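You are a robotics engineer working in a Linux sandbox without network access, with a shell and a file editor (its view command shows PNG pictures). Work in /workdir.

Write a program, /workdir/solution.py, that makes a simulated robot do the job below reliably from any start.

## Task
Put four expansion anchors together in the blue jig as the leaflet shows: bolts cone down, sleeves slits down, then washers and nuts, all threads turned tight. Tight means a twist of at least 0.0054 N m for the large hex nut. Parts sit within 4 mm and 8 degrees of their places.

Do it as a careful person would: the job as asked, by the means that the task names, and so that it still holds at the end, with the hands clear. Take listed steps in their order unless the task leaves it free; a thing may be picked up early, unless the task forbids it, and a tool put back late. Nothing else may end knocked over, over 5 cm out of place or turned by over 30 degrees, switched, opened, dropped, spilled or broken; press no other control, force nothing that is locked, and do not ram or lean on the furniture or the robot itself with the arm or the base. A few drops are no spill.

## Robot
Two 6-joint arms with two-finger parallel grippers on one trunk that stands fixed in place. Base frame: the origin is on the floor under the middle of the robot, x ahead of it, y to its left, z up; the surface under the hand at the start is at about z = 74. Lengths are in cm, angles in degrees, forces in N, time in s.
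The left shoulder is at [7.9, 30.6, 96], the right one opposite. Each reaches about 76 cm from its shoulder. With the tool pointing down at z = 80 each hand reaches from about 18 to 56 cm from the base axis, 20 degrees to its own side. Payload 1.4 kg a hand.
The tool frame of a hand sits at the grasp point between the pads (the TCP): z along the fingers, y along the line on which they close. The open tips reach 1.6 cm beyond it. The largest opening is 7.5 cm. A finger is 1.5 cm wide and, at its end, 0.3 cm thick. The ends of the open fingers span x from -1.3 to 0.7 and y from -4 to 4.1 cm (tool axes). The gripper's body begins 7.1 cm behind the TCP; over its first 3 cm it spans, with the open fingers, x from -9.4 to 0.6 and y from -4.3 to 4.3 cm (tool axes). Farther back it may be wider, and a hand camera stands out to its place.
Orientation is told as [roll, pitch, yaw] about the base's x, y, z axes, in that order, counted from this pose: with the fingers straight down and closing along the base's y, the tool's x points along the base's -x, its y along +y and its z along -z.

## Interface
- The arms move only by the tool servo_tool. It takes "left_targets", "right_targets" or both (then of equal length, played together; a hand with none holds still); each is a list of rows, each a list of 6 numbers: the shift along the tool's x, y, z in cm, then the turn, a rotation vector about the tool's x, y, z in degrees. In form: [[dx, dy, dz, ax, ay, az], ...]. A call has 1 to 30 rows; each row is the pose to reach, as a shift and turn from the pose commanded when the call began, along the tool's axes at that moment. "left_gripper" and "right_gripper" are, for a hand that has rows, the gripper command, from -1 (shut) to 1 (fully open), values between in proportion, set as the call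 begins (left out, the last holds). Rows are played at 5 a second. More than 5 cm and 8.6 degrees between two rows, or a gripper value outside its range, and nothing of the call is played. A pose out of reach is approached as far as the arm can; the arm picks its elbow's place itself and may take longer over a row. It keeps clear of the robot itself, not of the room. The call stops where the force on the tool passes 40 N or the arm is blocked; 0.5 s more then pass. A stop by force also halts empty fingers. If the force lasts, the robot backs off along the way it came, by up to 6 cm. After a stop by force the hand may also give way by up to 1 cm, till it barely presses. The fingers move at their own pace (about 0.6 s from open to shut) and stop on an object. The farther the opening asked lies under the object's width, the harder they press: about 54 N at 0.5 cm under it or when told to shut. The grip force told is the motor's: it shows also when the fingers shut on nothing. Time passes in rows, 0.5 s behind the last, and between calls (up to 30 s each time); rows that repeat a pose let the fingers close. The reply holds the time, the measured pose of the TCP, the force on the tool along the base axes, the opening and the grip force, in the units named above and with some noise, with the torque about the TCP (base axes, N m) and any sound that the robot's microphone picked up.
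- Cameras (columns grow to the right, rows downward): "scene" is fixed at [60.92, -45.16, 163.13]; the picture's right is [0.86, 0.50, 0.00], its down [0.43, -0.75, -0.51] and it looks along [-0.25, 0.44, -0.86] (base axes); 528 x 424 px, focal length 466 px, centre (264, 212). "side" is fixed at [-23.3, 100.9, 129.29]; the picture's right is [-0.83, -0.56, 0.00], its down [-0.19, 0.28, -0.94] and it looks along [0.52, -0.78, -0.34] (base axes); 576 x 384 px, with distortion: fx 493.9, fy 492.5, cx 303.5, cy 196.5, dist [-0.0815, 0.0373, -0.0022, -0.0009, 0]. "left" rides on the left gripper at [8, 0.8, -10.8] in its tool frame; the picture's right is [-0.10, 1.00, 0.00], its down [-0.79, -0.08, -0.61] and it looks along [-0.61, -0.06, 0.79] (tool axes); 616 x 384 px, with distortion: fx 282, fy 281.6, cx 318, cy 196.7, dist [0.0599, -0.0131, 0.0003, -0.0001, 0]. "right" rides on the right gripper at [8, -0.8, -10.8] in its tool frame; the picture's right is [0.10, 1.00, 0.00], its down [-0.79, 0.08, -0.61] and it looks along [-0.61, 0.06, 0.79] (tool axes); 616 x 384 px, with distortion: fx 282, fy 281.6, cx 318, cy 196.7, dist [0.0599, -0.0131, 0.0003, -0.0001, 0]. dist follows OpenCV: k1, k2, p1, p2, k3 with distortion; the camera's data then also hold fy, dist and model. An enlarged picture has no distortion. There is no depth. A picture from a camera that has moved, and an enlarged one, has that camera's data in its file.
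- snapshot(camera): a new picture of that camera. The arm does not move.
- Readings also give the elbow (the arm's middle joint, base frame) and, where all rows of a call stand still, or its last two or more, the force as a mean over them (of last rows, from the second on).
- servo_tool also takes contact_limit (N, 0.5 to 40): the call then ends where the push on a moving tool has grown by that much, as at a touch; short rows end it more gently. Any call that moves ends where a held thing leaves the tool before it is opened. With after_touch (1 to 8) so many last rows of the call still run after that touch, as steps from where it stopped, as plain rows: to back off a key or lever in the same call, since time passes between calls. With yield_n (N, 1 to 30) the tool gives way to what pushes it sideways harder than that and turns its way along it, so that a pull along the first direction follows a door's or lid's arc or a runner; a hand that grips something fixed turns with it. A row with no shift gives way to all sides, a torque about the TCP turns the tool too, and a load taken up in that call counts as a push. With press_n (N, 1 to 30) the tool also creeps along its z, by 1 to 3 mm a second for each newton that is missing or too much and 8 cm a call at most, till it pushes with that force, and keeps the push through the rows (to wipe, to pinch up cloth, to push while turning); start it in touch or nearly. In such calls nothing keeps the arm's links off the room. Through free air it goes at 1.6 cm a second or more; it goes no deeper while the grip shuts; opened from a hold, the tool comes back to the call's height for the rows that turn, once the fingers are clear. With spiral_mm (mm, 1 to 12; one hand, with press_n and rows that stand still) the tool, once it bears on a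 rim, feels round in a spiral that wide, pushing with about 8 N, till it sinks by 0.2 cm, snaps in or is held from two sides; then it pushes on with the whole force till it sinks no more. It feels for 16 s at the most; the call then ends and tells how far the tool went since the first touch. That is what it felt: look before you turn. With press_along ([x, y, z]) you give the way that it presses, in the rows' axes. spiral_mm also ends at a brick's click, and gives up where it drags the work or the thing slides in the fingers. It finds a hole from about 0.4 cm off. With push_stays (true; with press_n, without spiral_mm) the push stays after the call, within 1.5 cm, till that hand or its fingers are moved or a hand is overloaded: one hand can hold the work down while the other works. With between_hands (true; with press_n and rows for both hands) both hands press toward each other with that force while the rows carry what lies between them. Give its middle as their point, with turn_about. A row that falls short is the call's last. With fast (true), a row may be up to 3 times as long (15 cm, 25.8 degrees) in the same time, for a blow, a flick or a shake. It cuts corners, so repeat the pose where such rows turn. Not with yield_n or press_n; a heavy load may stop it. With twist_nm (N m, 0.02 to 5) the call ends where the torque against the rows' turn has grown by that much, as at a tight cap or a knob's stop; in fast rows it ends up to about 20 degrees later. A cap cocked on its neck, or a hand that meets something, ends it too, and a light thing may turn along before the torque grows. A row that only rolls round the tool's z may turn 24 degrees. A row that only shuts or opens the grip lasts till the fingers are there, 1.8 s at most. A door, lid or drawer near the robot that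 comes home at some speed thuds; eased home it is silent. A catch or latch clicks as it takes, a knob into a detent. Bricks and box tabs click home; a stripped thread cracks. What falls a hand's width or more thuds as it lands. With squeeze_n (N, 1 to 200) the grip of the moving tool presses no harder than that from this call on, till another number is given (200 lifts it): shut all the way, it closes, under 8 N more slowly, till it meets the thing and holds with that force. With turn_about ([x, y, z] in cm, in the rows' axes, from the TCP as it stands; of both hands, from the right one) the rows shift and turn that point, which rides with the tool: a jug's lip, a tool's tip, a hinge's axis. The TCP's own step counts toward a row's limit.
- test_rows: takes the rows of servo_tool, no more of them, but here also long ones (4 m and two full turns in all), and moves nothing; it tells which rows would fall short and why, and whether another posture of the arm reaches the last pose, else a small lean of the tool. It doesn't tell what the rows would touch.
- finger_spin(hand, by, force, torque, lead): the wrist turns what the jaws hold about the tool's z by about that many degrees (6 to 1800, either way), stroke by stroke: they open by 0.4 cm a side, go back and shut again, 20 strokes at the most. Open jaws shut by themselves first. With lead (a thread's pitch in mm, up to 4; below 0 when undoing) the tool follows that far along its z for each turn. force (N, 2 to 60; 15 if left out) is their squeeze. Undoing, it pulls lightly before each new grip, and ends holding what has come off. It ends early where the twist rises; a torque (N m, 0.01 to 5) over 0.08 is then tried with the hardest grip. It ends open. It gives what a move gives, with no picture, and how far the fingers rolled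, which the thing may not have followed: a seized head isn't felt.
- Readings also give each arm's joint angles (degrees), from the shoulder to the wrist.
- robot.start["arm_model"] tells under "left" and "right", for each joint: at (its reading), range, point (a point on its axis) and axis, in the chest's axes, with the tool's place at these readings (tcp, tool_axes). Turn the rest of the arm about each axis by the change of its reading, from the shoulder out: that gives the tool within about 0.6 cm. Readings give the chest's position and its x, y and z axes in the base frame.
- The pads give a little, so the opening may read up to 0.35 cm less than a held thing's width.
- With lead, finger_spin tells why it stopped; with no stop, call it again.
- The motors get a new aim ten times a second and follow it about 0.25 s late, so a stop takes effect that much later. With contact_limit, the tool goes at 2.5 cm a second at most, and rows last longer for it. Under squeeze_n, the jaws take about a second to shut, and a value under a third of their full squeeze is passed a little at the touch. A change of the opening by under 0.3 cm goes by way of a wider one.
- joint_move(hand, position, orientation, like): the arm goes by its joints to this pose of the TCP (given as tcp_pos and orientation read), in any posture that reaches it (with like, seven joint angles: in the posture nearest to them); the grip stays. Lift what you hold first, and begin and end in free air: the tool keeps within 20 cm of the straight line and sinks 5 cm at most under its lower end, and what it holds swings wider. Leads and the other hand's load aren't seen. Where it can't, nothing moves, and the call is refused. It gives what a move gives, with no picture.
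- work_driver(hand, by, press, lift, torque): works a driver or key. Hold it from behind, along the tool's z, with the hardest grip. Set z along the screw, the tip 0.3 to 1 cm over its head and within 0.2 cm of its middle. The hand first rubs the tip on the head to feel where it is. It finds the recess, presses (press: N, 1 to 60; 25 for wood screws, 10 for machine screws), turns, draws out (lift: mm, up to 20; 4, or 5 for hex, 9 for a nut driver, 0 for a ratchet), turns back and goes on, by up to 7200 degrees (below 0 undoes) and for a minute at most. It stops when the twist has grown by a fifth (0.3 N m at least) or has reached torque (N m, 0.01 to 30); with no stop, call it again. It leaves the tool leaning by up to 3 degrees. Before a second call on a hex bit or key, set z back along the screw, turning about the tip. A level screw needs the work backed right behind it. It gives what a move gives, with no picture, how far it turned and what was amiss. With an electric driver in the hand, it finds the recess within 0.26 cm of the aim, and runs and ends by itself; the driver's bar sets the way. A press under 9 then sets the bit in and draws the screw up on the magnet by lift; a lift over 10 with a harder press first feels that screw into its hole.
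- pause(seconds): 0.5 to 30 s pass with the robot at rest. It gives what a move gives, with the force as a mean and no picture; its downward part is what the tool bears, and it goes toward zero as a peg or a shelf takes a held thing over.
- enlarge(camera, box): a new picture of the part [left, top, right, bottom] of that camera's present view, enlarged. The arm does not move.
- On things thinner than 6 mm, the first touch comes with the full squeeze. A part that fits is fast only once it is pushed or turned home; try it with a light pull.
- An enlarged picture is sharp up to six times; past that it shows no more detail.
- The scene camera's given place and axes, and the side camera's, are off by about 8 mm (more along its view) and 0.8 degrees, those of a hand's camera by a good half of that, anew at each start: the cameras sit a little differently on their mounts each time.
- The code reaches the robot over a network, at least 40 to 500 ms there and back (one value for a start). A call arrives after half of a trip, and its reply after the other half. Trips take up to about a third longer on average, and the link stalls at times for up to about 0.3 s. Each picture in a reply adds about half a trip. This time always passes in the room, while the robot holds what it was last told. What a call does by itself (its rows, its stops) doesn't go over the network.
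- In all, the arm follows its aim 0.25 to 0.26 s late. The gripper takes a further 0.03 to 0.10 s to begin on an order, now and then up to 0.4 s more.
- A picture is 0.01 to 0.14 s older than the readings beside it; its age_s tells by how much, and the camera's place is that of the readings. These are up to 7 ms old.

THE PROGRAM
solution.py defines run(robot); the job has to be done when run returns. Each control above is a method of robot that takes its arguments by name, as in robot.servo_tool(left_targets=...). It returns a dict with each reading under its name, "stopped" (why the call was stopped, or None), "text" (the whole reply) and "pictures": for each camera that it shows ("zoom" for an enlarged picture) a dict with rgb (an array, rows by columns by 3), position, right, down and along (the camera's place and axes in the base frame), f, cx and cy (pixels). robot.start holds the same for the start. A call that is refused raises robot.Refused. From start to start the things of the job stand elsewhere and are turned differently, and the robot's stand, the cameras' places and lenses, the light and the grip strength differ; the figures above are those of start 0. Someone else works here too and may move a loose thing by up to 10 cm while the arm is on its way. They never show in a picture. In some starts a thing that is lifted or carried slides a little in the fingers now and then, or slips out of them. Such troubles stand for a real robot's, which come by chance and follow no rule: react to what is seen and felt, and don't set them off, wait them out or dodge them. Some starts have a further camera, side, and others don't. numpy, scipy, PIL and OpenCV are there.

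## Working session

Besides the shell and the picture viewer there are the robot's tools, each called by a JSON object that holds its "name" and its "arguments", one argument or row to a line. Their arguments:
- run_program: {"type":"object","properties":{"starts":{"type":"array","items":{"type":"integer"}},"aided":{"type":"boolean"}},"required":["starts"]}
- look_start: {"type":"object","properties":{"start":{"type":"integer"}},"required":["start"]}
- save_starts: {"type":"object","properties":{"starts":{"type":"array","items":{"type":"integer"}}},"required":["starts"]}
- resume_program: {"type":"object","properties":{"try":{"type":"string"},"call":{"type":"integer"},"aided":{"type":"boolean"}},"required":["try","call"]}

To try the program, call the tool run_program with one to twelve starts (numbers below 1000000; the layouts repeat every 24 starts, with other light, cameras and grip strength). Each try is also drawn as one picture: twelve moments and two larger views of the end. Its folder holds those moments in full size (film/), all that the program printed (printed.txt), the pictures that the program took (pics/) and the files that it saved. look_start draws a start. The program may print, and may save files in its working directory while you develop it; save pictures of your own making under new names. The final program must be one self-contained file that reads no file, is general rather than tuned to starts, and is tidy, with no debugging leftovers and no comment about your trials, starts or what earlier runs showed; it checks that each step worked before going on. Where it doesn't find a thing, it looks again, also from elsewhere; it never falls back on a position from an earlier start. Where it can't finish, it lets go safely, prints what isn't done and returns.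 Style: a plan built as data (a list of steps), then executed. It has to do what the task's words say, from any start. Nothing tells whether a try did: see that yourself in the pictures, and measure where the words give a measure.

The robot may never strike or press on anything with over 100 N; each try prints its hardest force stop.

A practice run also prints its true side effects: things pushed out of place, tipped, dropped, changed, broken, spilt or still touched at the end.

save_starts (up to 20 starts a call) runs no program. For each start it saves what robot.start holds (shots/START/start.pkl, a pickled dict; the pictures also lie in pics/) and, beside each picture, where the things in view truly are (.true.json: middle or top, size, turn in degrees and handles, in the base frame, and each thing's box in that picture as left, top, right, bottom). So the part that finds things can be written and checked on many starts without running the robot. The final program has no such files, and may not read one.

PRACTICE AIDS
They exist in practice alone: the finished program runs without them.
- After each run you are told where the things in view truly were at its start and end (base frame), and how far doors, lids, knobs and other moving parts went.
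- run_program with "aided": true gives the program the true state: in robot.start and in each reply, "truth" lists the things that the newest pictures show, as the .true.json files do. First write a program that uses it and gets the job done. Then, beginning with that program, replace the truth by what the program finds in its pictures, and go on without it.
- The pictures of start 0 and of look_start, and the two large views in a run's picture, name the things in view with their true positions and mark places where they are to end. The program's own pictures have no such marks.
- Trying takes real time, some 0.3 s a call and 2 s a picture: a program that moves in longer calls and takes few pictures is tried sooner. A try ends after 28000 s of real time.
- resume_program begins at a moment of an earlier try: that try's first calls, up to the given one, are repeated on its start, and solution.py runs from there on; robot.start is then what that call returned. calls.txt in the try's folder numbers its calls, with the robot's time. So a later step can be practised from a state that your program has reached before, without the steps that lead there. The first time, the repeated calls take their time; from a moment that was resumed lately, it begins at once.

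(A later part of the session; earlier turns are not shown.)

```bash
cd /workdir; ls; ls dev dev/src; wc -l dev/src/* dev/exp1.py; cat dev/src/a_geom.py dev/src/b_view.py
```

```text
__pycache__
dev
pics
runs
shots
solution.py
start0
dev:
base.py
build.sh
cal0.pkl
exp1.py
fing.py
fing2.py
lib.py
list.py
m.png
mont.py
scenes0.png
scenes1.png
src
t1.py
t2.py
t3.py
t4.py
t5.py
t6.py
v0.py

dev/src:
a_geom.py
b_view.py
c_shapes.py
d_arm.py
e_find.py
x_dev.py
  101 dev/src/a_geom.py
  183 dev/src/b_view.py
   55 dev/src/c_shapes.py
  279 dev/src/d_arm.py
   51 dev/src/e_find.py
   28 dev/src/x_dev.py
   27 dev/exp1.py
  724 total
import itertools
import math

import cv2
import numpy as np
from scipy import ndimage as ndi
from scipy.optimize import least_squares
from scipy.spatial.transform import Rotation

# ---------------------------------------------------------------- sizes (cm)

TABLE = 74.0
JIG_LENGTH, JIG_WIDTH, JIG_HEIGHT = 26.0, 5.0, 3.4
JIG_TOP = TABLE + JIG_HEIGHT
HOLES = (-9.9, -3.3, 3.3, 9.9)
TIP = 1.6                       # the finger tips lie this far beyond the TCP
FULL_GAP = 7.5

X, Y, Z = np.eye(3)
DOWN = np.diag([-1.0, 1.0, -1.0])


class Trouble(Exception):
    """A step did not work."""


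# ------------------------------------------------------------------ geometry

def rot(v):
    """Rotation matrix of a rotation vector in degrees."""
    return cv2.Rodrigues(np.radians(np.asarray(v, float)))[0]


def unrot(R):
    return Rotation.from_matrix(R).as_rotvec(degrees=True)


def frame(R=None, p=(0, 0, 0)):
    T = np.eye(4)
    T[:3, 3] = p
    if R is not None:
        T[:3, :3] = R
    return T


def inv(T):
    return frame(T[:3, :3].T, -T[:3, :3].T @ T[:3, 3])


def apply(T, points):
    return np.asarray(points, float) @ T[:3, :3].T + T[:3, 3]


def shifted(T, d):
    return frame(T[:3, :3], T[:3, 3] + d)


def nudge(x):
    """Pose of six numbers: a rotation vector, then a shift."""
    return frame(rot(x[:3]), x[3:6])


def unnudge(T):
    return np.r_[unrot(T[:3, :3]), T[:3, 3]]


def norm(v):
    return float(np.linalg.norm(v))


def unit(v):
    return v / np.linalg.norm(v, axis=-1, keepdims=True)


def bearing(v):
    return math.degrees(math.atan2(v[1], v[0]))


def level(degrees):
    """Horizontal unit vector with that bearing."""
    return rot(Z * degrees) @ X


def wrap(angle, period=360.0):
    return (angle + period / 2) % period - period / 2


def attitude(heading, lean=0.0):
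    """Tool axes: the camera faces `heading`, the fingers lean that way from straight down."""
    return rot(Z * heading) @ rot(-Y * lean) @ DOWN


def between(A, B, share):
    turn = unrot(A[:3, :3].T @ B[:3, :3])
    return frame(A[:3, :3] @ rot(turn * share), A[:3, 3] + (B[:3, 3] - A[:3, 3]) * share)


def apart(A, B):
    """Distance and angle between two poses."""
    return norm(A[:3, 3] - B[:3, 3]), norm(unrot(A[:3, :3].T @ B[:3, :3]))


# ------------------------------------------------------------------ pictures

class View:
    """A picture, with the pose of its camera and a mask of what the gripper hides."""

    def __init__(self, picture):
        self.rgb = np.asarray(picture["rgb"])
        axes = np.array([picture["right"], picture["down"], picture["along"]], float).T
        self.told = frame(Rotation.from_matrix(axes).as_matrix(), picture["position"])
        self.pose = self.told
        self.focal = np.array([picture["f"], picture.get("fy", picture["f"])], float)
        self.centre = np.array([picture["cx"], picture["cy"]], float) - 0.5
        self.dist = np.array(picture.get("dist", np.zeros(5)), float)
        self.image = cv2.GaussianBlur(self.rgb.astype(np.float32), (0, 0), 0.8)
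        self.size = np.array(self.rgb.shape[1::-1])
        self.hidden = np.zeros(self.rgb.shape[:2], np.uint8)

    @property
    def eye(self):
        return self.pose[:3, 3]

    def _lens(self, xy):
        k1, k2, p1, p2, k3 = self.dist
        a, b = xy[..., :1], xy[..., 1:]
        r2 = np.minimum(a * a + b * b, 2.5)
        skew = np.concatenate([2 * p1 * a * b + p2 * (r2 + 2 * a * a),
                               p1 * (r2 + 2 * b * b) + 2 * p2 * a * b], -1)
        return (xy * (1 + r2 * (k1 + r2 * (k2 + r2 * k3))) + skew) * self.focal + self.centre

    def project(self, points):
        local = apply(inv(self.pose), points)
        return self._lens(local[..., :2] / np.maximum(local[..., 2:], 0.5))

    def ray(self, pixels):
        pixels = np.asarray(pixels, float)
        xy = (pixels - self.centre) / self.focal
        for _ in range(6):
            xy = xy + (pixels - self._lens(xy)) / self.focal
        return unit(np.concatenate([xy, np.ones_like(xy[..., :1])], -1)) @ self.pose[:3, :3].T

    def on_level(self, pixels, z):
        ray = self.ray(pixels)
        return self.eye + ray * (z - self.eye[2]) / np.minimum(ray[..., 2:], -1e-3)

    def scale(self, point):
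        """Pixels per cm at a point."""
        return self.focal[0] / max(apply(inv(self.pose), point)[2], 1.0)

    def sample(self, pixels, image=None):
        """Interpolated values at a two-dimensional array of pixels."""
        image = self.image if image is None else image
        return cv2.remap(image, pixels.astype(np.float32), None, cv2.INTER_LINEAR,
                         borderMode=cv2.BORDER_REPLICATE)

    def shows(self, pixels, margin=3):
        inside = ((pixels >= margin) & (pixels < self.size - margin)).all(-1)
        at = np.clip(pixels, 0, self.size - 1).astype(int)
        return inside & (self.hidden[at[..., 1], at[..., 0]] == 0)

    def hide(self, points, margin=0.0):
        """Masks the convex hull of some points, grown by a margin in cm."""
        hull = cv2.convexHull(np.clip(self.project(points), -9000, 9000).astype(np.int32))
        cv2.fillConvexPoly(self.hidden, hull, 1)
        grow = int(2 * margin * self.scale(np.mean(points, 0)))
        if grow:
            cv2.polylines(self.hidden, [hull], True, 1, grow)


def segment(a, b, count):
    """Points on a straight edge, each with the edge's direction."""
    a, b = np.array(a, float), np.array(b, float)
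    share = (np.arange(count)[:, None] + 0.5) / count
    return np.hstack([a + (b - a) * share, np.tile(unit(b - a), (count, 1))])


def ring(radius, z, count, x=0.0):
    angle = np.arange(count) * 2 * np.pi / count
    c, s, o = np.cos(angle), np.sin(angle), np.zeros(count)
    return np.stack([x + radius * c, radius * s, z + o, -s, c, o], 1)


def outline(view, shape, T):
    """The visible edge points of a shape at pose T: own coordinates, pixels and normals."""
    edges = shape(apply(inv(T), view.eye))
    points = edges[:, :3]
    pixels = view.project(apply(T, points))
    along = view.project(apply(T, points + 0.01 * edges[:, 3:])) - pixels
    normals = unit(along[:, ::-1] * [1, -1] + 1e-9)
    seen = view.shows(pixels)
    return points[seen], pixels[seen], normals[seen]


def nearest_edges(view, pixels, normals, reach):
    """Offset along each normal to the best colour edge, and that edge's strength."""
    steps = np.arange(-reach - 1, reach + 1.01, 0.5)
    colours = view.sample(pixels[:, None] + normals[:, None] * steps[:, None])
    slope = np.linalg.norm(colours[:, 2:] - colours[:, :-2], axis=-1)
    steps = steps[2:-2]
    before, here, after = slope[:, :-2], slope[:, 1:-1], slope[:, 2:]
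    peak = (here >= before) & (here >= after)
    best = np.argmax(peak * np.sqrt(here) * (1 - 0.6 * (steps / reach) ** 2), 1)
    row = np.arange(len(pixels))
    a, b, c = before[row, best], here[row, best], after[row, best]
    fine = np.clip(0.5 * (a - c) / np.minimum(a - 2 * b + c, -1e-6), -0.5, 0.5)
    return steps[best] + 0.5 * fine, b * peak[row, best]


class Fit:
    """A shape laid onto the edges in pictures.

    `spread` is the doubt in the guess: three turns, then three shifts, in the shape's own
    axes, or a 6 x 6 root of their covariance. `score` is the share of the outline that lies on
    an edge, `count` the number of outline points in view.
    """

    def __init__(self, views, shape, guess, spread, reaches=(6, 4, 3, 2, 2), noise=1.0):
        views = views if isinstance(views, list) else [views]
        root = np.diag(spread) if np.ndim(spread) == 1 else np.asarray(spread)
        weights = np.zeros(root.shape[1])
        self.pose, self.score, self.count = guess, 0.0, 0
        self.covariance = root @ root.T
        for reach in reaches:
            rows, misses, strengths = [], [], []
            for view in views:
                points, pixels, normals = outline(view, shape, self.pose)
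                if len(points) < 4:
                    continue
                offsets, strength = nearest_edges(view, pixels, normals, reach)
                moved = [view.project(apply(guess @ nudge(root @ (weights + 0.01 * e)), points))
                         for e in np.eye(len(weights))]
                rows.append(np.stack([((m - pixels) * normals).sum(1) / 0.01 for m in moved], 1))
                misses.append(offsets)
                strengths.append(strength)
            if not rows:
                return
            J, miss, strength = np.vstack(rows), np.concatenate(misses), np.concatenate(strengths)
            trust = np.clip((strength - 1.5) / 6, 0, 1) / noise ** 2
            step = np.zeros(len(weights))
            for width in reach * np.array([1.0, 0.5, 0.3, 0.2, 0.2]):
                w = trust / (1 + ((miss - J @ step) / width) ** 2) ** 2
                normal = J.T @ (J * w[:, None]) + np.eye(len(weights))
                step = np.linalg.solve(normal, J.T @ (w * miss) - weights)
            weights = weights + step
            self.pose = guess @ nudge(root @ weights)
            self.covariance = root @ np.linalg.inv(normal) @ root.T
            self.score = float(np.mean((abs(miss - J @ step) < 0.9) & (strength > 3)))
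            self.count = len(miss)

    @property
    def place(self):
        return self.pose[:3, 3]


def sweep(view, shape, poses, reach):
    """Slides each pose's outline over the picture by up to `reach` cm; gives the best match."""
    dx = cv2.Sobel(view.image, cv2.CV_32F, 1, 0) / 8
    dy = cv2.Sobel(view.image, cv2.CV_32F, 0, 1) / 8
    span = int(reach * view.scale(poses[0][:3, 3])) + 1
    maps = []
    for angle in np.arange(12) * np.pi / 12:
        across = np.linalg.norm(dx * np.cos(angle) + dy * np.sin(angle), axis=-1)
        along = np.linalg.norm(dy * np.cos(angle) - dx * np.sin(angle), axis=-1)
        edge = np.maximum(across - along, 0) / (across + 4)
        edge[view.hidden > 0] = 0.15
        maps.append(np.pad(cv2.GaussianBlur(edge, (0, 0), 0.8), span))
    best, side = (0.0, poses[0]), 2 * span + 1
    for T in poses:
        points, pixels, normals = outline(view, shape, T)
        if len(points) < 8:
            continue
        bins = np.round(np.arctan2(normals[:, 1], normals[:, 0]) / np.pi * 12).astype(int) % 12
        total = sum(maps[k][y:y + side, x:x + side]
                    for k, (x, y) in zip(bins, np.round(pixels).astype(int))) / len(points)
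        if total.max() > best[0]:
            shift = np.array(np.unravel_index(total.argmax(), total.shape))[::-1] - span
            place = T[:3, 3]
            ray = view.ray(view.project(place) + shift)
            axis = view.pose[:3, 2]
            best = (float(total.max()),
                    frame(T[:3, :3], view.eye + ray * ((place - view.eye) @ axis) / (ray @ axis)))
    return best
```

```bash
cd /workdir; cat dev/src/c_shapes.py dev/src/d_arm.py
```

```text
# -------------------------------------------------------------------- shapes
# A shape maps the eye's place in its own axes to the edges that show from there.

def finger_shape(gap):
    def shape(eye):
        edges = []
        for side in (-1, 1):
            def at(x, out, z):
                return x, side * (gap / 2 + out), z
            edges += [segment(at(0.48, 0.08, 1.625), at(0.48, 0.16, 1.625), 3),
                      segment(at(0.48, 0.35, 1.35), at(0.48, 0.783, -1.06), 20)[:-1],
                      segment(at(0.48, 0.783, -1.06), at(0.48, 2.047, -4.06), 20)[1:]]
            if side * eye[1] < gap / 2 - 0.3:
                edges += [segment(at(0.18, 0.006, TIP), at(-0.75, 0.006, TIP), 8)[:-1],
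                          segment(at(-0.75, 0.006, TIP), at(-3.26, 0.082, -1.4), 20)[1:]]
        return np.vstack(edges)
    return shape


def gripper_hulls(gap):
    """Convex pieces of the gripper, in tool axes."""
    cuts = ((1.63, -0.75, 0.3), (-1.06, -3.0, 0.78), (-7.1, -8.0, 3.35))
    hulls = [list(itertools.product((-9.4, 0.7), (-7.5, 7.5), (-6.0, -9.0)))]
    for side in (-1, 1):
        for pair in (cuts[:2], cuts[1:]):
            hulls.append([(x, side * (gap / 2 + out), z) for z, far, thick in pair
                          for x in (0.48, far) for out in (0, thick)])
    return [np.array(hull) for hull in hulls]


def jig_shape(empty=range(4)):
    """The jig, from the middle of its top, with the holes that are empty."""
    a, b, h = JIG_LENGTH / 2, JIG_WIDTH / 2, -JIG_HEIGHT

    def shape(eye):
        edges = []
        for s in (-1, 1):
            edges += [segment((-a, s * b, 0), (a, s * b, 0), 60),
                      segment((s * a, -b, 0), (s * a, b, 0), 16)]
            if s * eye[1] > b + 2:
                edges.append(segment((-a, s * b, h), (a, s * b, h), 30))
            if s * eye[0] > a + 2:
                edges.append(segment((s * a, -b, h), (s * a, b, h), 8))
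            for t in (-1, 1):
                if (t * eye[0] > a) != (s * eye[1] > b):
                    edges.append(segment((t * a, s * b, 0), (t * a, s * b, h), 8))
        for k in empty:
            rim = ring(0.88, -0.2, 24, HOLES[k])
            sight = eye - rim[:, :3]
            outward = (rim[:, :3] - (HOLES[k], 0, -0.2)) / 0.88
            edges.append(rim[(sight * outward).sum(1) < 0.8 * sight[:, 2]])
        return np.vstack(edges)
    return shape


# ---------------------------------------------------------------------- arms

JOINTS = [0, 1, 3, 4, 5, 6]
MOUNTS = {"left": nudge(np.array([-28.42, -31.36, 91.76, 7.984, 0.784, -10.70])),
          "right": nudge(np.array([-30.555, -27.713, 81.09, 7.984, -0.79, -10.737]))}
# Doubt in an arm's model: joint zeros, joint sag, the stand's turn and shift, the camera's turn
# about the finger tips.
ARM_DOUBT = np.array([2.5] * 6 + [0.3, 0.3, 0.6] + [0.4, 0.4, 0.1, 0.3, 0.3, 0.3] + [0.25] * 3)
FULL_VIEW = None


def angle_about(axis, a, b):
    a, b = a - axis * (a @ axis), b - axis * (b @ axis)
    return math.degrees(math.atan2(np.cross(a, b) @ axis, a @ b))


class Arm:
    """One arm. All poses are true ones: the readings, corrected by what the camera has shown."""

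    def __init__(self, robot, side):
        self.robot, self.side = robot, side
        self.sign = 1 if side == "left" else -1
        model = robot.start["arm_model"][side]
        chest = np.array(robot.start["chest position"])
        self.at = np.array(model["at"])[JOINTS]
        self.range = np.array(model["range"])[JOINTS]
        self.axes = unit(np.array(model["axis"])[JOINTS])
        self.points = np.array(model["point"])[JOINTS] + chest
        self.home = frame(Rotation.from_matrix(np.array(model["tool_axes"]).T).as_matrix(),
                          model["tcp"] + chest)
        self.wrist = self.points[5] + self.axes[5] * ((self.points[4] - self.points[5]) @ self.axes[5])
        self.errors = np.zeros(len(ARM_DOUBT))
        self.mount = MOUNTS[side]
        self.sightings = []
        self.take(robot.start)
        self.aim, self.lag = self.told, np.zeros(3)

    # -- readings

    def take(self, reply):
        def get(name):
            return np.array(reply[f"{self.side}_{name}"], float)
        turn = Rotation.from_euler("xyz", get("orientation"), degrees=True).as_matrix()
        self.told = frame(turn @ DOWN, get("tcp_pos"))
        self.joints = get("joint angles")[JOINTS]
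        self.gap = float(get("finger_gap"))
        self.force = get("ft_force")
        self.reply = reply

    @property
    def tool(self):
        return self.correction(self.joints) @ self.told

    @property
    def place(self):
        return self.tool[:3, 3]

    # -- kinematics

    def chain(self, joints):
        """The joints' axes and points, and the tool's pose."""
        T, axes, points = np.eye(4), [], []
        for axis, point, angle in zip(self.axes, self.points, joints - self.at):
            axes.append(T[:3, :3] @ axis)
            points.append(apply(T, point))
            R = rot(axis * angle)
            T = T @ frame(R, point - R @ point)
        return np.array(axes), np.array(points), T @ self.home

    def correction(self, joints, errors=None, chain=None):
        """What carries the tool from where it is read to where it is."""
        errors = self.errors if errors is None else errors
        axes, points, tool = chain or self.chain(joints)
        weights = ((points[2], 12.0), (points[3], 10.0), (apply(tool, (-4.4, 0, -12)), 12.0))
        offsets = errors[:6].copy()
        for k in range(3):
            load = sum(newton * np.cross(axes[k + 1], at - points[k + 1])[2] for at, newton in weights[k:])
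            offsets[k + 1] -= errors[6 + k] * load / 100
        T = frame(p=points[0]) @ nudge(errors[9:15]) @ frame(p=-points[0])
        for axis, point, angle in zip(axes, points, offsets):
            R = rot(axis * angle)
            T = T @ frame(R, point - R @ point)
        return T

    def solve(self, T):
        """The joint angles of a pose as it is read, or None if it is too far."""
        a, p = self.axes, self.points
        motion = T @ inv(self.home)
        wrist = apply(motion, self.wrist)
        swing = angle_about(a[0], self.wrist - p[0], wrist - p[0])
        back = rot(-a[0] * swing)
        wrist, R = p[0] + back @ (wrist - p[0]), back @ motion[:3, :3]
        side = math.degrees(math.asin(np.clip(R @ a[5] @ a[1], -1, 1)) - math.asin(a[5] @ a[1]))
        side *= np.sign(np.cross(a[4], a[5]) @ a[1])
        pitch = angle_about(a[1], rot(a[4] * side) @ a[5], R @ a[5])
        roll = angle_about(a[5], a[4], rot(-a[4] * side) @ rot(-a[1] * pitch) @ R @ a[4])
        span = wrist - rot(a[1] * pitch) @ (self.wrist - p[3]) - p[1]
        upper, fore = p[2] - p[1], p[3] - p[2]
        bend = (span @ span - upper @ upper - fore @ fore) / (2 * norm(upper) * norm(fore))
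        if abs(bend) > 1:
            return None
        elbow = math.degrees(math.acos(bend)) - angle_about(a[1], upper, fore)
        shoulder = angle_about(a[1], upper + rot(a[1] * elbow) @ fore, span)
        return wrap(self.at + [swing, shoulder, elbow, pitch - shoulder - elbow, side, roll])

    def posture(self, T):
        """The joint readings and the read pose that put the tool at T, or None."""
        joints, told = self.solve(T), T
        for _ in range(3):
            if joints is None:
                return None
            told = inv(self.correction(joints)) @ T
            joints = self.solve(told)
        return None if joints is None else (joints, told)

    def ease(self, T):
        """Degrees to spare in the joints at T; below zero where the arm should not go."""
        found = self.posture(T)
        if found is None:
            return -90.0
        joints = found[0]
        spare = min((joints - self.range[:, 0]).min(), (self.range[:, 1] - joints).min(), joints[2] - 30)
        corners = apply(T, [(9, 0, -11), (-9, 0, -9), (-4.4, 0, -17), (-4.4, 7, -9), (-4.4, -7, -9)])
        room = np.maximum(corners[:, 0] - 16, corners[:, 2] - 108).min()
        return min(spare, 5 * room + 5) if room > 0 else 5 * room

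    # -- moving

    def play(self, poses, gap=None, **options):
        """Runs through true poses. Tells whether the last was reached without a stop."""
        aims = []
        for T in poses:
            found = self.posture(T)
            aims.append(shifted(found[1] if found else inv(self.correction(self.joints)) @ T, self.lag))
        rows, last = [], self.aim
        for aim in aims:
            far, turn = apart(last, aim)
            count = math.ceil(max(far / 4.8, turn / 8.4, 1e-6))
            rows += [between(last, aim, (k + 1) / count) for k in range(count)]
            last = aim
        if gap is not None:
            options[f"{self.side}_gripper"] = float(np.clip(2 * gap / FULL_GAP - 1, -1, 1))
        size = math.ceil(len(rows) / math.ceil(len(rows) / 30))
        for first in range(0, len(rows), size):
            part = rows[first:first + size]
            steps = [np.roll(unnudge(inv(self.aim) @ T), 3).tolist() for T in part]
            reply = self.robot.servo_tool(**{f"{self.side}_targets": steps}, **options)
            self.take(reply)
            self.aim = part[-1]
            if reply["stopped"] or "out of reach" in reply["text"]:
                self.resume()
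                return False
        return True

    def resume(self):
        """Takes up from where the arm stands, after a move that it has ended by itself."""
        self.aim, self.lag = self.told, np.zeros(3)

    def line(self, T, step=2.5, rest=1, **options):
        """Moves straight to T, at `step` cm a row."""
        start = self.correction(self.joints) @ shifted(self.aim, -self.lag)
        far, turn = apart(start, T)
        count = math.ceil(max(far / step, turn / 8, 1e-6))
        return self.play([between(start, T, (k + 1) / count) for k in range(count)] + [T] * rest, **options)

    def swing(self, T, floor=0.0, **options):
        """Moves to T evenly in the joints, with the tool no lower than at either end."""
        found = self.posture(T)
        if found is None:
            raise Trouble(f"the {self.side} hand does not reach {np.round(T[:3, 3], 1)}")
        self.lag = np.zeros(3)
        floor = max(floor, min(self.place[2], T[2, 3]))
        fine = []
        for share in np.linspace(0, 1, 61):
            joints = self.joints + (found[0] - self.joints) * share
            chain = self.chain(joints)
            way = self.correction(joints, chain=chain) @ chain[2]
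            raised = shifted(way, Z * max(0.0, floor - way[2, 3]))
            fine.append(raised if self.ease(raised) > 1 else way)
        poses = [fine[0]]
        for way, after in zip(fine[1:], fine[2:]):
            far, turn = apart(poses[-1], after)
            if far > 3.5 or turn > 8:
                poses.append(way)
        return self.play(poses[1:] + [T, T], **options)

    def settle(self, T, point=(0, 0, TIP), within=0.05, tries=6):
        """Brings a point of the tool to where it lies at T, against the joints' friction."""
        for _ in range(tries):
            miss = apply(T, point) - apply(self.tool, point)
            if norm(miss * [1, 1, 0.6]) < within:
                break
            self.lag = np.clip(self.lag + 0.85 * miss, -1.0, 1.0)
            self.play([T])

    def grip(self, gap, **options):
        """Sets the fingers, with the arm holding still."""
        options[f"{self.side}_gripper"] = float(np.clip(2 * gap / FULL_GAP - 1, -1, 1))
        self.take(self.robot.servo_tool(**{f"{self.side}_targets": [[0.0] * 6] * 4}, **options))

    # -- looking

    def look(self, at=None, width=None):
        """A picture from the hand; with a place, an enlargement `width` cm high around it."""
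        if at is None:
            view = self.lens = View(self.robot.snapshot(camera=self.side)["pictures"][self.side])
        else:
            lens = self.lens
            kept, lens.pose = lens.pose, self.tool @ self.mount
            local = apply(inv(lens.pose), at)
            lens.pose = kept
            middle = local[:2] / local[2] * lens.focal + lens.centre
            half = np.clip(width / 2 * lens.focal[0] / local[2], 32, lens.size[1] / 2) * lens.size / lens.size[1]
            middle = np.clip(middle, half, lens.size - half)
            box = np.round(np.r_[middle - half, middle + half]).astype(int).tolist()
            view = View(self.robot.enlarge(camera=self.side, box=box)["pictures"]["zoom"])
        view.joints, view.gap = self.joints, self.gap
        self.locate(view)
        for hull in gripper_hulls(self.gap):
            view.hide(apply(view.tool, hull), 0.06 if at is not None else 0.15)
        return view

    def locate(self, view):
        """Gives a picture the true poses of its camera and of the tool."""
        view.read = view.told @ inv(MOUNTS[self.side])
        view.tool = self.correction(view.joints) @ view.read
        view.pose = view.tool @ self.mount

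    def find_fingers(self):
        """Measures how the camera sits on the hand, from the fingers' outline."""
        wide = self.look()
        views = [wide, self.look(apply(self.tool, (0, 0, 0.3)), 6.5)]
        for view in views:
            view.pose, view.hidden[:] = MOUNTS[self.side], 0
        shape = finger_shape(self.gap)
        guess = sweep(wide, shape, [np.eye(4)], 1.3)[1]
        spread = [0.25, 0.25, 0.25, 0.4, 0.4, 0.4]
        fit = Fit(views, shape, Fit(wide, shape, guess, spread).pose, spread, noise=2.0)
        self.seat = self.mount = inv(fit.pose) @ MOUNTS[self.side]
        return fit.score

    def calibrate(self, landmarks):
        """Fits the arm's model to the sightings, and the landmarks' poses along with it.

        A sighting is a picture, a landmark's name and a fit of that landmark's shape.
        `landmarks` maps each name to its pose and the doubt in its turn and level shift.
        """
        names = sorted({name for _, name, _ in self.sightings if name in landmarks})
        jitter = np.diag(np.array([0.08, 0.08, 0.12, 0.05, 0.05, 0.03]) ** 2)
        terms = [(view.joints, self.chain(view.joints), view.read, name, seen,
                  np.linalg.inv(np.linalg.cholesky(covariance + jitter)))
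                 for view, name, (seen, covariance) in self.sightings if name in names]
        count = len(ARM_DOUBT)

        def unpack(x):
            errors = x[:count] * ARM_DOUBT
            poses = {}
            for name, w in zip(names, x[count:].reshape(-1, 3)):
                T, turn, shift = landmarks[name]
                poses[name] = T @ nudge(np.array([0, 0, w[0] * turn, w[1] * shift, w[2] * shift, 0]))
            tips = frame(p=(0, 0, TIP))
            return errors, tips @ frame(rot(errors[15:])) @ inv(tips) @ self.seat, poses

        def misses(x):
            errors, mount, poses = unpack(x)
            return np.concatenate([x] + [
                weigh @ unnudge(inv(self.correction(joints, errors, chain) @ read @ mount @ seen) @ poses[name])
                for joints, chain, read, name, seen, weigh in terms])

        start = np.r_[self.errors / ARM_DOUBT, np.zeros(3 * len(names))]
        result = least_squares(misses, start, loss="soft_l1", f_scale=2.0, ftol=1e-4)
        self.errors, self.mount, poses = unpack(result.x)
        self.misses = result.fun[len(start):].reshape(-1, 6)
        return poses

    def sight(self, view, name, fit):
        self.sightings.append((view, name, (inv(view.pose) @ fit.pose, fit.covariance)))
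```

```bash
cd /workdir; cat dev/src/e_find.py dev/src/x_dev.py dev/exp1.py dev/lib.py dev/build.sh
```

```text
# ------------------------------------------------------------------- finding

def camera_doubt(view, T, turn, shift):
    """The doubt in the camera's pose, as a doubt in the pose T of a thing that it sees."""
    R, lever = T[:3, :3].T, T[:3, 3] - view.eye
    swung = np.radians(turn) * np.cross(np.eye(3), lever).T
    return np.block([[R * turn, np.zeros((3, 3))], [R @ swung, R * shift]])


def dark_holes(view):
    """Pixels of dark round spots in the jig's deep blue."""
    red, green, blue = np.moveaxis(view.image, -1, 0)
    body = (blue > 1.35 * red) & (blue > 1.2 * green) & (blue > 25)
    around = cv2.morphologyEx(blue, cv2.MORPH_CLOSE, np.ones((35, 35), np.uint8))
    labels, _ = ndi.label((blue < 0.55 * around) & (view.hidden == 0))
    spots = []
    for index, box in enumerate(ndi.find_objects(labels), 1):
        box = tuple(slice(max(s.start - 7, 0), s.stop + 7) for s in box)
        spot = labels[box] == index
        if not 20 < spot.sum() < 1200:
            continue
        rim = ndi.binary_dilation(spot, iterations=6) & ~ndi.binary_dilation(spot, iterations=2)
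        if body[box][rim].mean() > 0.8:
            row, column = ndi.center_of_mass(spot)
            spots.append((column + box[1].start, row + box[0].start))
    return np.array(spots).reshape(-1, 2)


def spot_jig(view):
    """The empty jig, from a row of four holes anywhere in the picture, or None."""
    pixels = dark_holes(view)
    spots = view.on_level(pixels, JIG_TOP - 0.15)
    best = None
    for i, j in itertools.combinations(range(len(spots)), 2):
        if not 16.5 < norm(spots[j] - spots[i]) < 23.5:
            continue
        thirds = [spots[i] + (spots[j] - spots[i]) * k / 3 for k in (1, 2)]
        inner = [int(np.argmin(np.linalg.norm(spots - p, axis=1))) for p in thirds]
        if max(norm(spots[k] - p) for k, p in zip(inner, thirds)) > 1.0:
            continue
        guess = frame(rot(Z * bearing(spots[j] - spots[i])), (spots[i] + spots[j]) / 2 + 0.15 * Z)
        root = np.hstack([camera_doubt(view, guess, 3.0, 0.6), np.diag([0, 0, 9, 3, 3, 0])[:, 2:5]])
        holes, seen = [(x, 0, -0.15) for x in HOLES], pixels[[i, *inner, j]]
        w = least_squares(lambda w: np.r_[w, 2 * (view.project(apply(guess @ nudge(root @ w), holes))
                                                  - seen).ravel()], np.zeros(9)).x
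        fit = Fit(view, jig_shape(), guess @ nudge(root @ w), [3, 2, 2, 0.5, 0.5, 0.5])
        if fit.score > 0.55 and (best is None or fit.score > best.score):
            best = fit
    return best


import pickle, time
np.set_printoptions(suppress=True,precision=2,linewidth=170)
DEV=[]
def truth(robot,name):
    r=robot.start if not DEV else None
    return [t for t in TRUTH if name in t['name']]
def keep(tag,view,**kw):
    DEV.append(dict(tag=tag,view={k:v for k,v in view.__dict__.items() if k not in('image','hidden')},hidden=np.packbits(view.hidden),**kw))
def dump(): pickle.dump(DEV,open('dev.pkl','wb'))
def say(arm,tag):
    extra=[l for l in arm.reply['text'].split('\n') if not l.startswith(('left_','right_','time','chest','left joints','right joints'))]
    print(f"{tag} t={arm.reply['time']:.0f} at",arm.place,'F',arm.force,'gap',arm.gap,arm.reply['stopped'] or '',' '.join(extra))
def viewpoint(at,heading,lean,dist,off=22):
    R=attitude(heading,lean); d=R@np.array([-math.sin(math.radians(off)),0,math.cos(math.radians(off))])
    return frame(R,np.asarray(at)-dist*d-R@[8,0,-10.7])
def cal(arm,jig,name,turn=10,shift=3):
    at=jig[:3,3]; h0=bearing(at-arm.points[0]); long=bearing(jig[:3,0]); across=h0+wrap(long+90-h0,180)
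    cands=[(across,0,30),(across,0,23),(across+40,0,30),(across-40,0,30),(across,30,30),(across+40,25,32),(across-40,25,32),(across+180,0,28),(across+150,0,28),(across-150,0,28)]
    for h,l,d in cands:
        T=viewpoint(at,h,l,d)
        if arm.ease(T)<3: continue
        arm.swing(T); v=arm.look(); f=spot_jig(v); keep('cal',v,side=arm.side,name=name,seat=arm.seat)
        if f is None: print('no jig',h,l,d); continue
        if abs(wrap(bearing(f.pose[:3,0])-long))>90:
            f=Fit(v,jig_shape(),f.pose@frame(rot(Z*180)),[3,2,2,.5,.5,.5],(2,2))
        arm.sight(v,name,f)
    return
def run(robot):
    global TRUTH
    TRUTH=robot.start['truth']
    L,R=Arm(robot,'left'),Arm(robot,'right')
    try:
        t=truth(robot,'jig')[0]; jig=frame(rot(Z*t['yaw']),t['centre'][:2]+[JIG_TOP])
        for a in(L,R): print('fingers',a.find_fingers(),unnudge(inv(MOUNTS[a.side])@a.mount))
        R.swing(frame(attitude(0),(28,-30,98)))
        cal(L,jig,'jig'); marks={'jig':(jig,10,3)}
        j=L.calibrate(marks)['jig']; print(L.errors,unnudge(j)); print(L.misses)
        # move the jig
        long=bearing(j[:3,0]); h0=bearing(j[:3,3]-L.points[0]); h=h0+wrap(long-h0,180)
        G=frame(attitude(h),j[:3,3]+Z*(TIP-2.6))
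        L.swing(shifted(G,Z*8),gap=7.5); L.line(G,1.5); L.settle(G,within=.15); say(L,'at jig')
        L.grip(0); say(L,'shut')
        L.line(shifted(G,Z*5),1); say(L,'lifted')
        P=frame(attitude(-90),(27.5,4,G[2,3]))
        L.swing(shifted(P,Z*5)); say(L,'over'); keep('jigheld',L.look())
        L.line(shifted(P,Z*.5),1); say(L,'low'); L.line(shifted(P,-Z*.3),.3); say(L,'down'); L.grip(7.5); L.line(shifted(P,Z*10)); say(L,'up')
        jig2=frame(rot(Z*90),(27.5,4,JIG_TOP))
        cal(L,jig2,'jig2'); marks['jig2']=(jig2,10,3)
        j=L.calibrate(marks)['jig2']; print(L.errors,unnudge(j)); print(L.misses)
        L.swing(frame(attitude(0),(30,32,96)))
        cal(R,j,'jig2'); j=R.calibrate({'jig2':(j,.3,.1)})['jig2']; print(R.errors,unnudge(j)); print(R.misses)
        R.swing(frame(attitude(0),(28,-30,98)))
        pickle.dump({a.side:(a.errors,a.mount,a.seat) for a in(L,R)}|{'jig':j},open('cal.pkl','wb'))
    finally: dump()
import glob as _g
for _f in sorted(_g.glob('/workdir/dev/src/[a-x]_*.py')): exec(compile(open(_f).read(),_f,'exec'))
class FakeRobot:
    def __init__(s,n=0): s.start=pickle.load(open(f'/workdir/shots/{n}/start.pkl','rb'))
def unkeep(d):
    v=View.__new__(View); v.__dict__.update(d['view']); v.image=cv2.GaussianBlur(v.rgb.astype(np.float32),(0,0),.8); h,w=v.rgb.shape[:2]; v.hidden=np.unpackbits(d['hidden'])[:h*w].reshape(h,w).copy(); return v
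def draw(v,shape=None,T=None,im=None,col=(255,255,0)):
    im=v.rgb.copy() if im is None else im
    if shape is not None:
        for p in outline(v,shape,T)[1]: cv2.circle(im,tuple(np.round(p).astype(int)),0 if v.focal[0]<400 else 1,col,-1)
    return im
def sheet(ims,cols=3,tags=None,name='/workdir/dev/m.png',maxw=1900):
    h=max(i.shape[0] for i in ims); w=max(i.shape[1] for i in ims); rows=-(-len(ims)//cols); M=np.zeros((rows*h,cols*w,3),np.uint8)
    for k,i in enumerate(ims):
        i=np.ascontiguousarray(i).copy()
        if tags: cv2.putText(i,str(tags[k]),(3,14),0,.5,(255,255,0),1,cv2.LINE_AA)
        M[k//cols*h:k//cols*h+i.shape[0],k%cols*w:k%cols*w+i.shape[1]]=i
    if M.shape[1]>maxw: M=cv2.resize(M,None,fx=maxw/M.shape[1],fy=maxw/M.shape[1],interpolation=cv2.INTER_AREA)
    cv2.imwrite(name,M[...,::-1])
#!/bin/bash
cd /workdir/dev; cat src/[a-w]_*.py src/x_dev.py $1 > ../solution.py; python3 -m py_compile ../solution.py
```

{"name": "run_program", "arguments": {
  "starts": [0],
  "aided": true
}}

```text
start 0: the program ran to its end; ended at 121 s after 52 calls; force stops 0; side effects: none; picture: runs/007_start0/film.png
truly, at the start (base frame, cm): blue anchor jig middle [38.5, 7.4, 75.7], turned 14.0 degrees; large cone bolt middle [40.1, 31.3, 76.0], turned 4.0 degrees; long slit sleeve middle [51.8, -16.1, 77.7], turned -90.0 degrees; large washer middle [45.8, -16.1, 75.4], turned -90.0 degrees; large cone bolt middle [44.6, 31.6, 76.0], turned -176.0 degrees; long slit sleeve middle [51.8, -20.7, 77.7], turned -70.0 degrees; large washer middle [45.8, -20.7, 75.4], turned -90.0 degrees; large cone bolt middle [48.9, 31.9, 76.0], turned 4.0 degrees; long slit sleeve middle [51.8, -25.3, 77.7], turned -50.0 degrees; large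 washer middle [45.8, -25.3, 75.4], turned -90.0 degrees; large cone bolt middle [53.3, 32.2, 76.0], turned 4.0 degrees; long slit sleeve middle [51.8, -29.9, 77.7], turned -30.0 degrees; large washer middle [45.8, -29.9, 75.4], turned -90.0 degrees; large hex nut middle [43.3, -36.4, 74.5], turned -78.0 degrees; large hex nut middle [35.8, -8.5, 74.5], turned 117.0 degrees; large hex nut middle [34.5, -28.7, 74.5], turned -110.0 degrees
truly, at the end (base frame, cm): blue anchor jig middle [27.0, 3.6, 75.7], turned -88.0 degrees; large cone bolt middle [40.1, 31.3, 76.0], turned 4.0 degrees; long slit sleeve middle [51.8, -16.1, 77.7], turned -90.0 degrees; large washer middle [45.8, -16.1, 75.4], turned -90.0 degrees; large cone bolt middle [44.6, 31.6, 76.0], turned -176.0 degrees; long slit sleeve middle [51.8, -20.7, 77.7], turned -70.0 degrees; large washer middle [45.8, -20.7, 75.4], turned -90.0 degrees; large cone bolt middle [48.9, 31.9, 76.0], turned 4.0 degrees; long slit sleeve middle [51.8, -25.3, 77.7], turned -50.0 degrees; large washer middle [45.8, -25.3, 75.4], turned -90.0 degrees; large cone bolt middle [53.3, 32.2, 76.0], turned 4.0 degrees; long slit sleeve middle [51.8, -29.9, 77.7], turned -30.0 degrees; large washer middle [45.8, -29.9, 75.4], turned -90.0 degrees; large hex nut middle [43.3, -36.4, 74.5], turned -78.0 degrees; large hex nut middle [31.3, -10.8, 74.5], turned 176.0 degrees; large hex nut middle [34.5, -28.7, 74.5], turned -110.0 degrees
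fingers 0.9473684210526315 [-0.15 -0.13 -0.31  0.    0.02  0.15]
fingers 0.9375 [ 0.04  0.    0.04 -0.41 -0.19  0.03]
[ 0.35 -0.56  0.83  0.44  3.38 -2.35  0.04 -0.06  0.47  0.47 -0.29 -0.    0.   -0.01  0.24  0.    0.15  0.06] [ 0.    0.   14.71 38.36  8.31 77.4 ]
[[ 1.28  0.03 -0.37 -0.74 -0.74  0.81]
 [ 1.01 -0.23  0.62  0.8   1.05 -0.15]
 [ 0.2  -0.48 -1.34 -0.97 -1.42 -0.02]
 [ 0.98 -0.2   0.89 -0.3   0.51 -0.26]
 [-0.56 -0.15  0.15 -0.5   0.16 -0.28]
 [-1.16 -0.72  0.27  0.62  0.29  0.07]
 [-0.84  0.33 -0.49  1.65 -0.15 -0.17]
 [ 0.15  0.91  0.22 -0.39  0.05  0.27]]
at jig t=50 at [38.41  8.29 76.46] F [0.7 0.3 0.4] gap 7.51  
shut t=52 at [38.3   8.42 76.28] F [-1.3 -0.4  0.5] gap 4.98  
lifted t=54 at [38.19  8.5  76.63] F [  0.7  -2.5 -22.1] gap 4.98  
over t=59 at [26.81  4.53 76.8 ] F [ -1.4  -2.1 -22.4] gap 5.0  
low t=61 at [26.83  4.47 76.45] F [-2.4  0.  -1.6] gap 4.98  
down t=63 at [26.87  4.48 76.39] F [-3.1  2.1  2.6] gap 4.98  
up t=67 at [27.31  4.03 86.  ] F [-0.2  0.5 -1.2] gap 7.48  
[ 0.45 -0.29  0.38  0.63  3.56 -2.24  0.05 -0.01  0.53  0.31 -0.54 -0.    0.01 -0.01  0.2  -0.02  0.16  0.08] [ 0.    0.   92.14 26.9   4.44 77.4 ]
[[ 0.82  0.37 -0.11 -1.02 -1.02  0.69]
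 [ 0.39  0.37  0.88  0.62  1.27 -0.29]
 [-0.26 -0.11 -1.12 -1.07 -1.75 -0.1 ]
 [ 0.63  0.14  1.13 -0.57  0.39 -0.29]
 [-0.95 -0.34 -0.37  0.06  0.57 -0.33]
 [-1.55 -0.28  0.07  0.56 -0.1  -0.4 ]
 [-1.15  0.04 -0.49  2.53 -0.09  0.16]
 [-0.24  0.97  0.12 -0.31  0.19  0.14]
 [-0.57 -1.16 -1.25 -1.24  2.98 -0.5 ]
 [-0.49 -0.02  0.2   0.94 -0.18  0.84]
 [-0.34 -0.54  0.89  0.13 -0.27  0.77]
 [-1.82 -0.84  0.16  0.2  -1.15  0.02]]
[ 1.27  1.39 -0.14 -0.18  0.82 -2.27 -0.06 -0.07  0.    0.04 -0.06  0.    0.15  0.29  0.06  0.13  0.61  0.05] [ 0.    0.   92.13 26.88  4.41 77.4 ]
[[-0.74 -0.64  0.96  0.2   0.6  -0.38]
 [ 0.05 -0.04 -1.47 -0.11 -0.74  1.29]
 [ 0.78 -0.19  1.92  0.5   2.37  0.97]
 [ 0.32 -0.21 -1.49 -0.66 -1.12 -1.17]]
```

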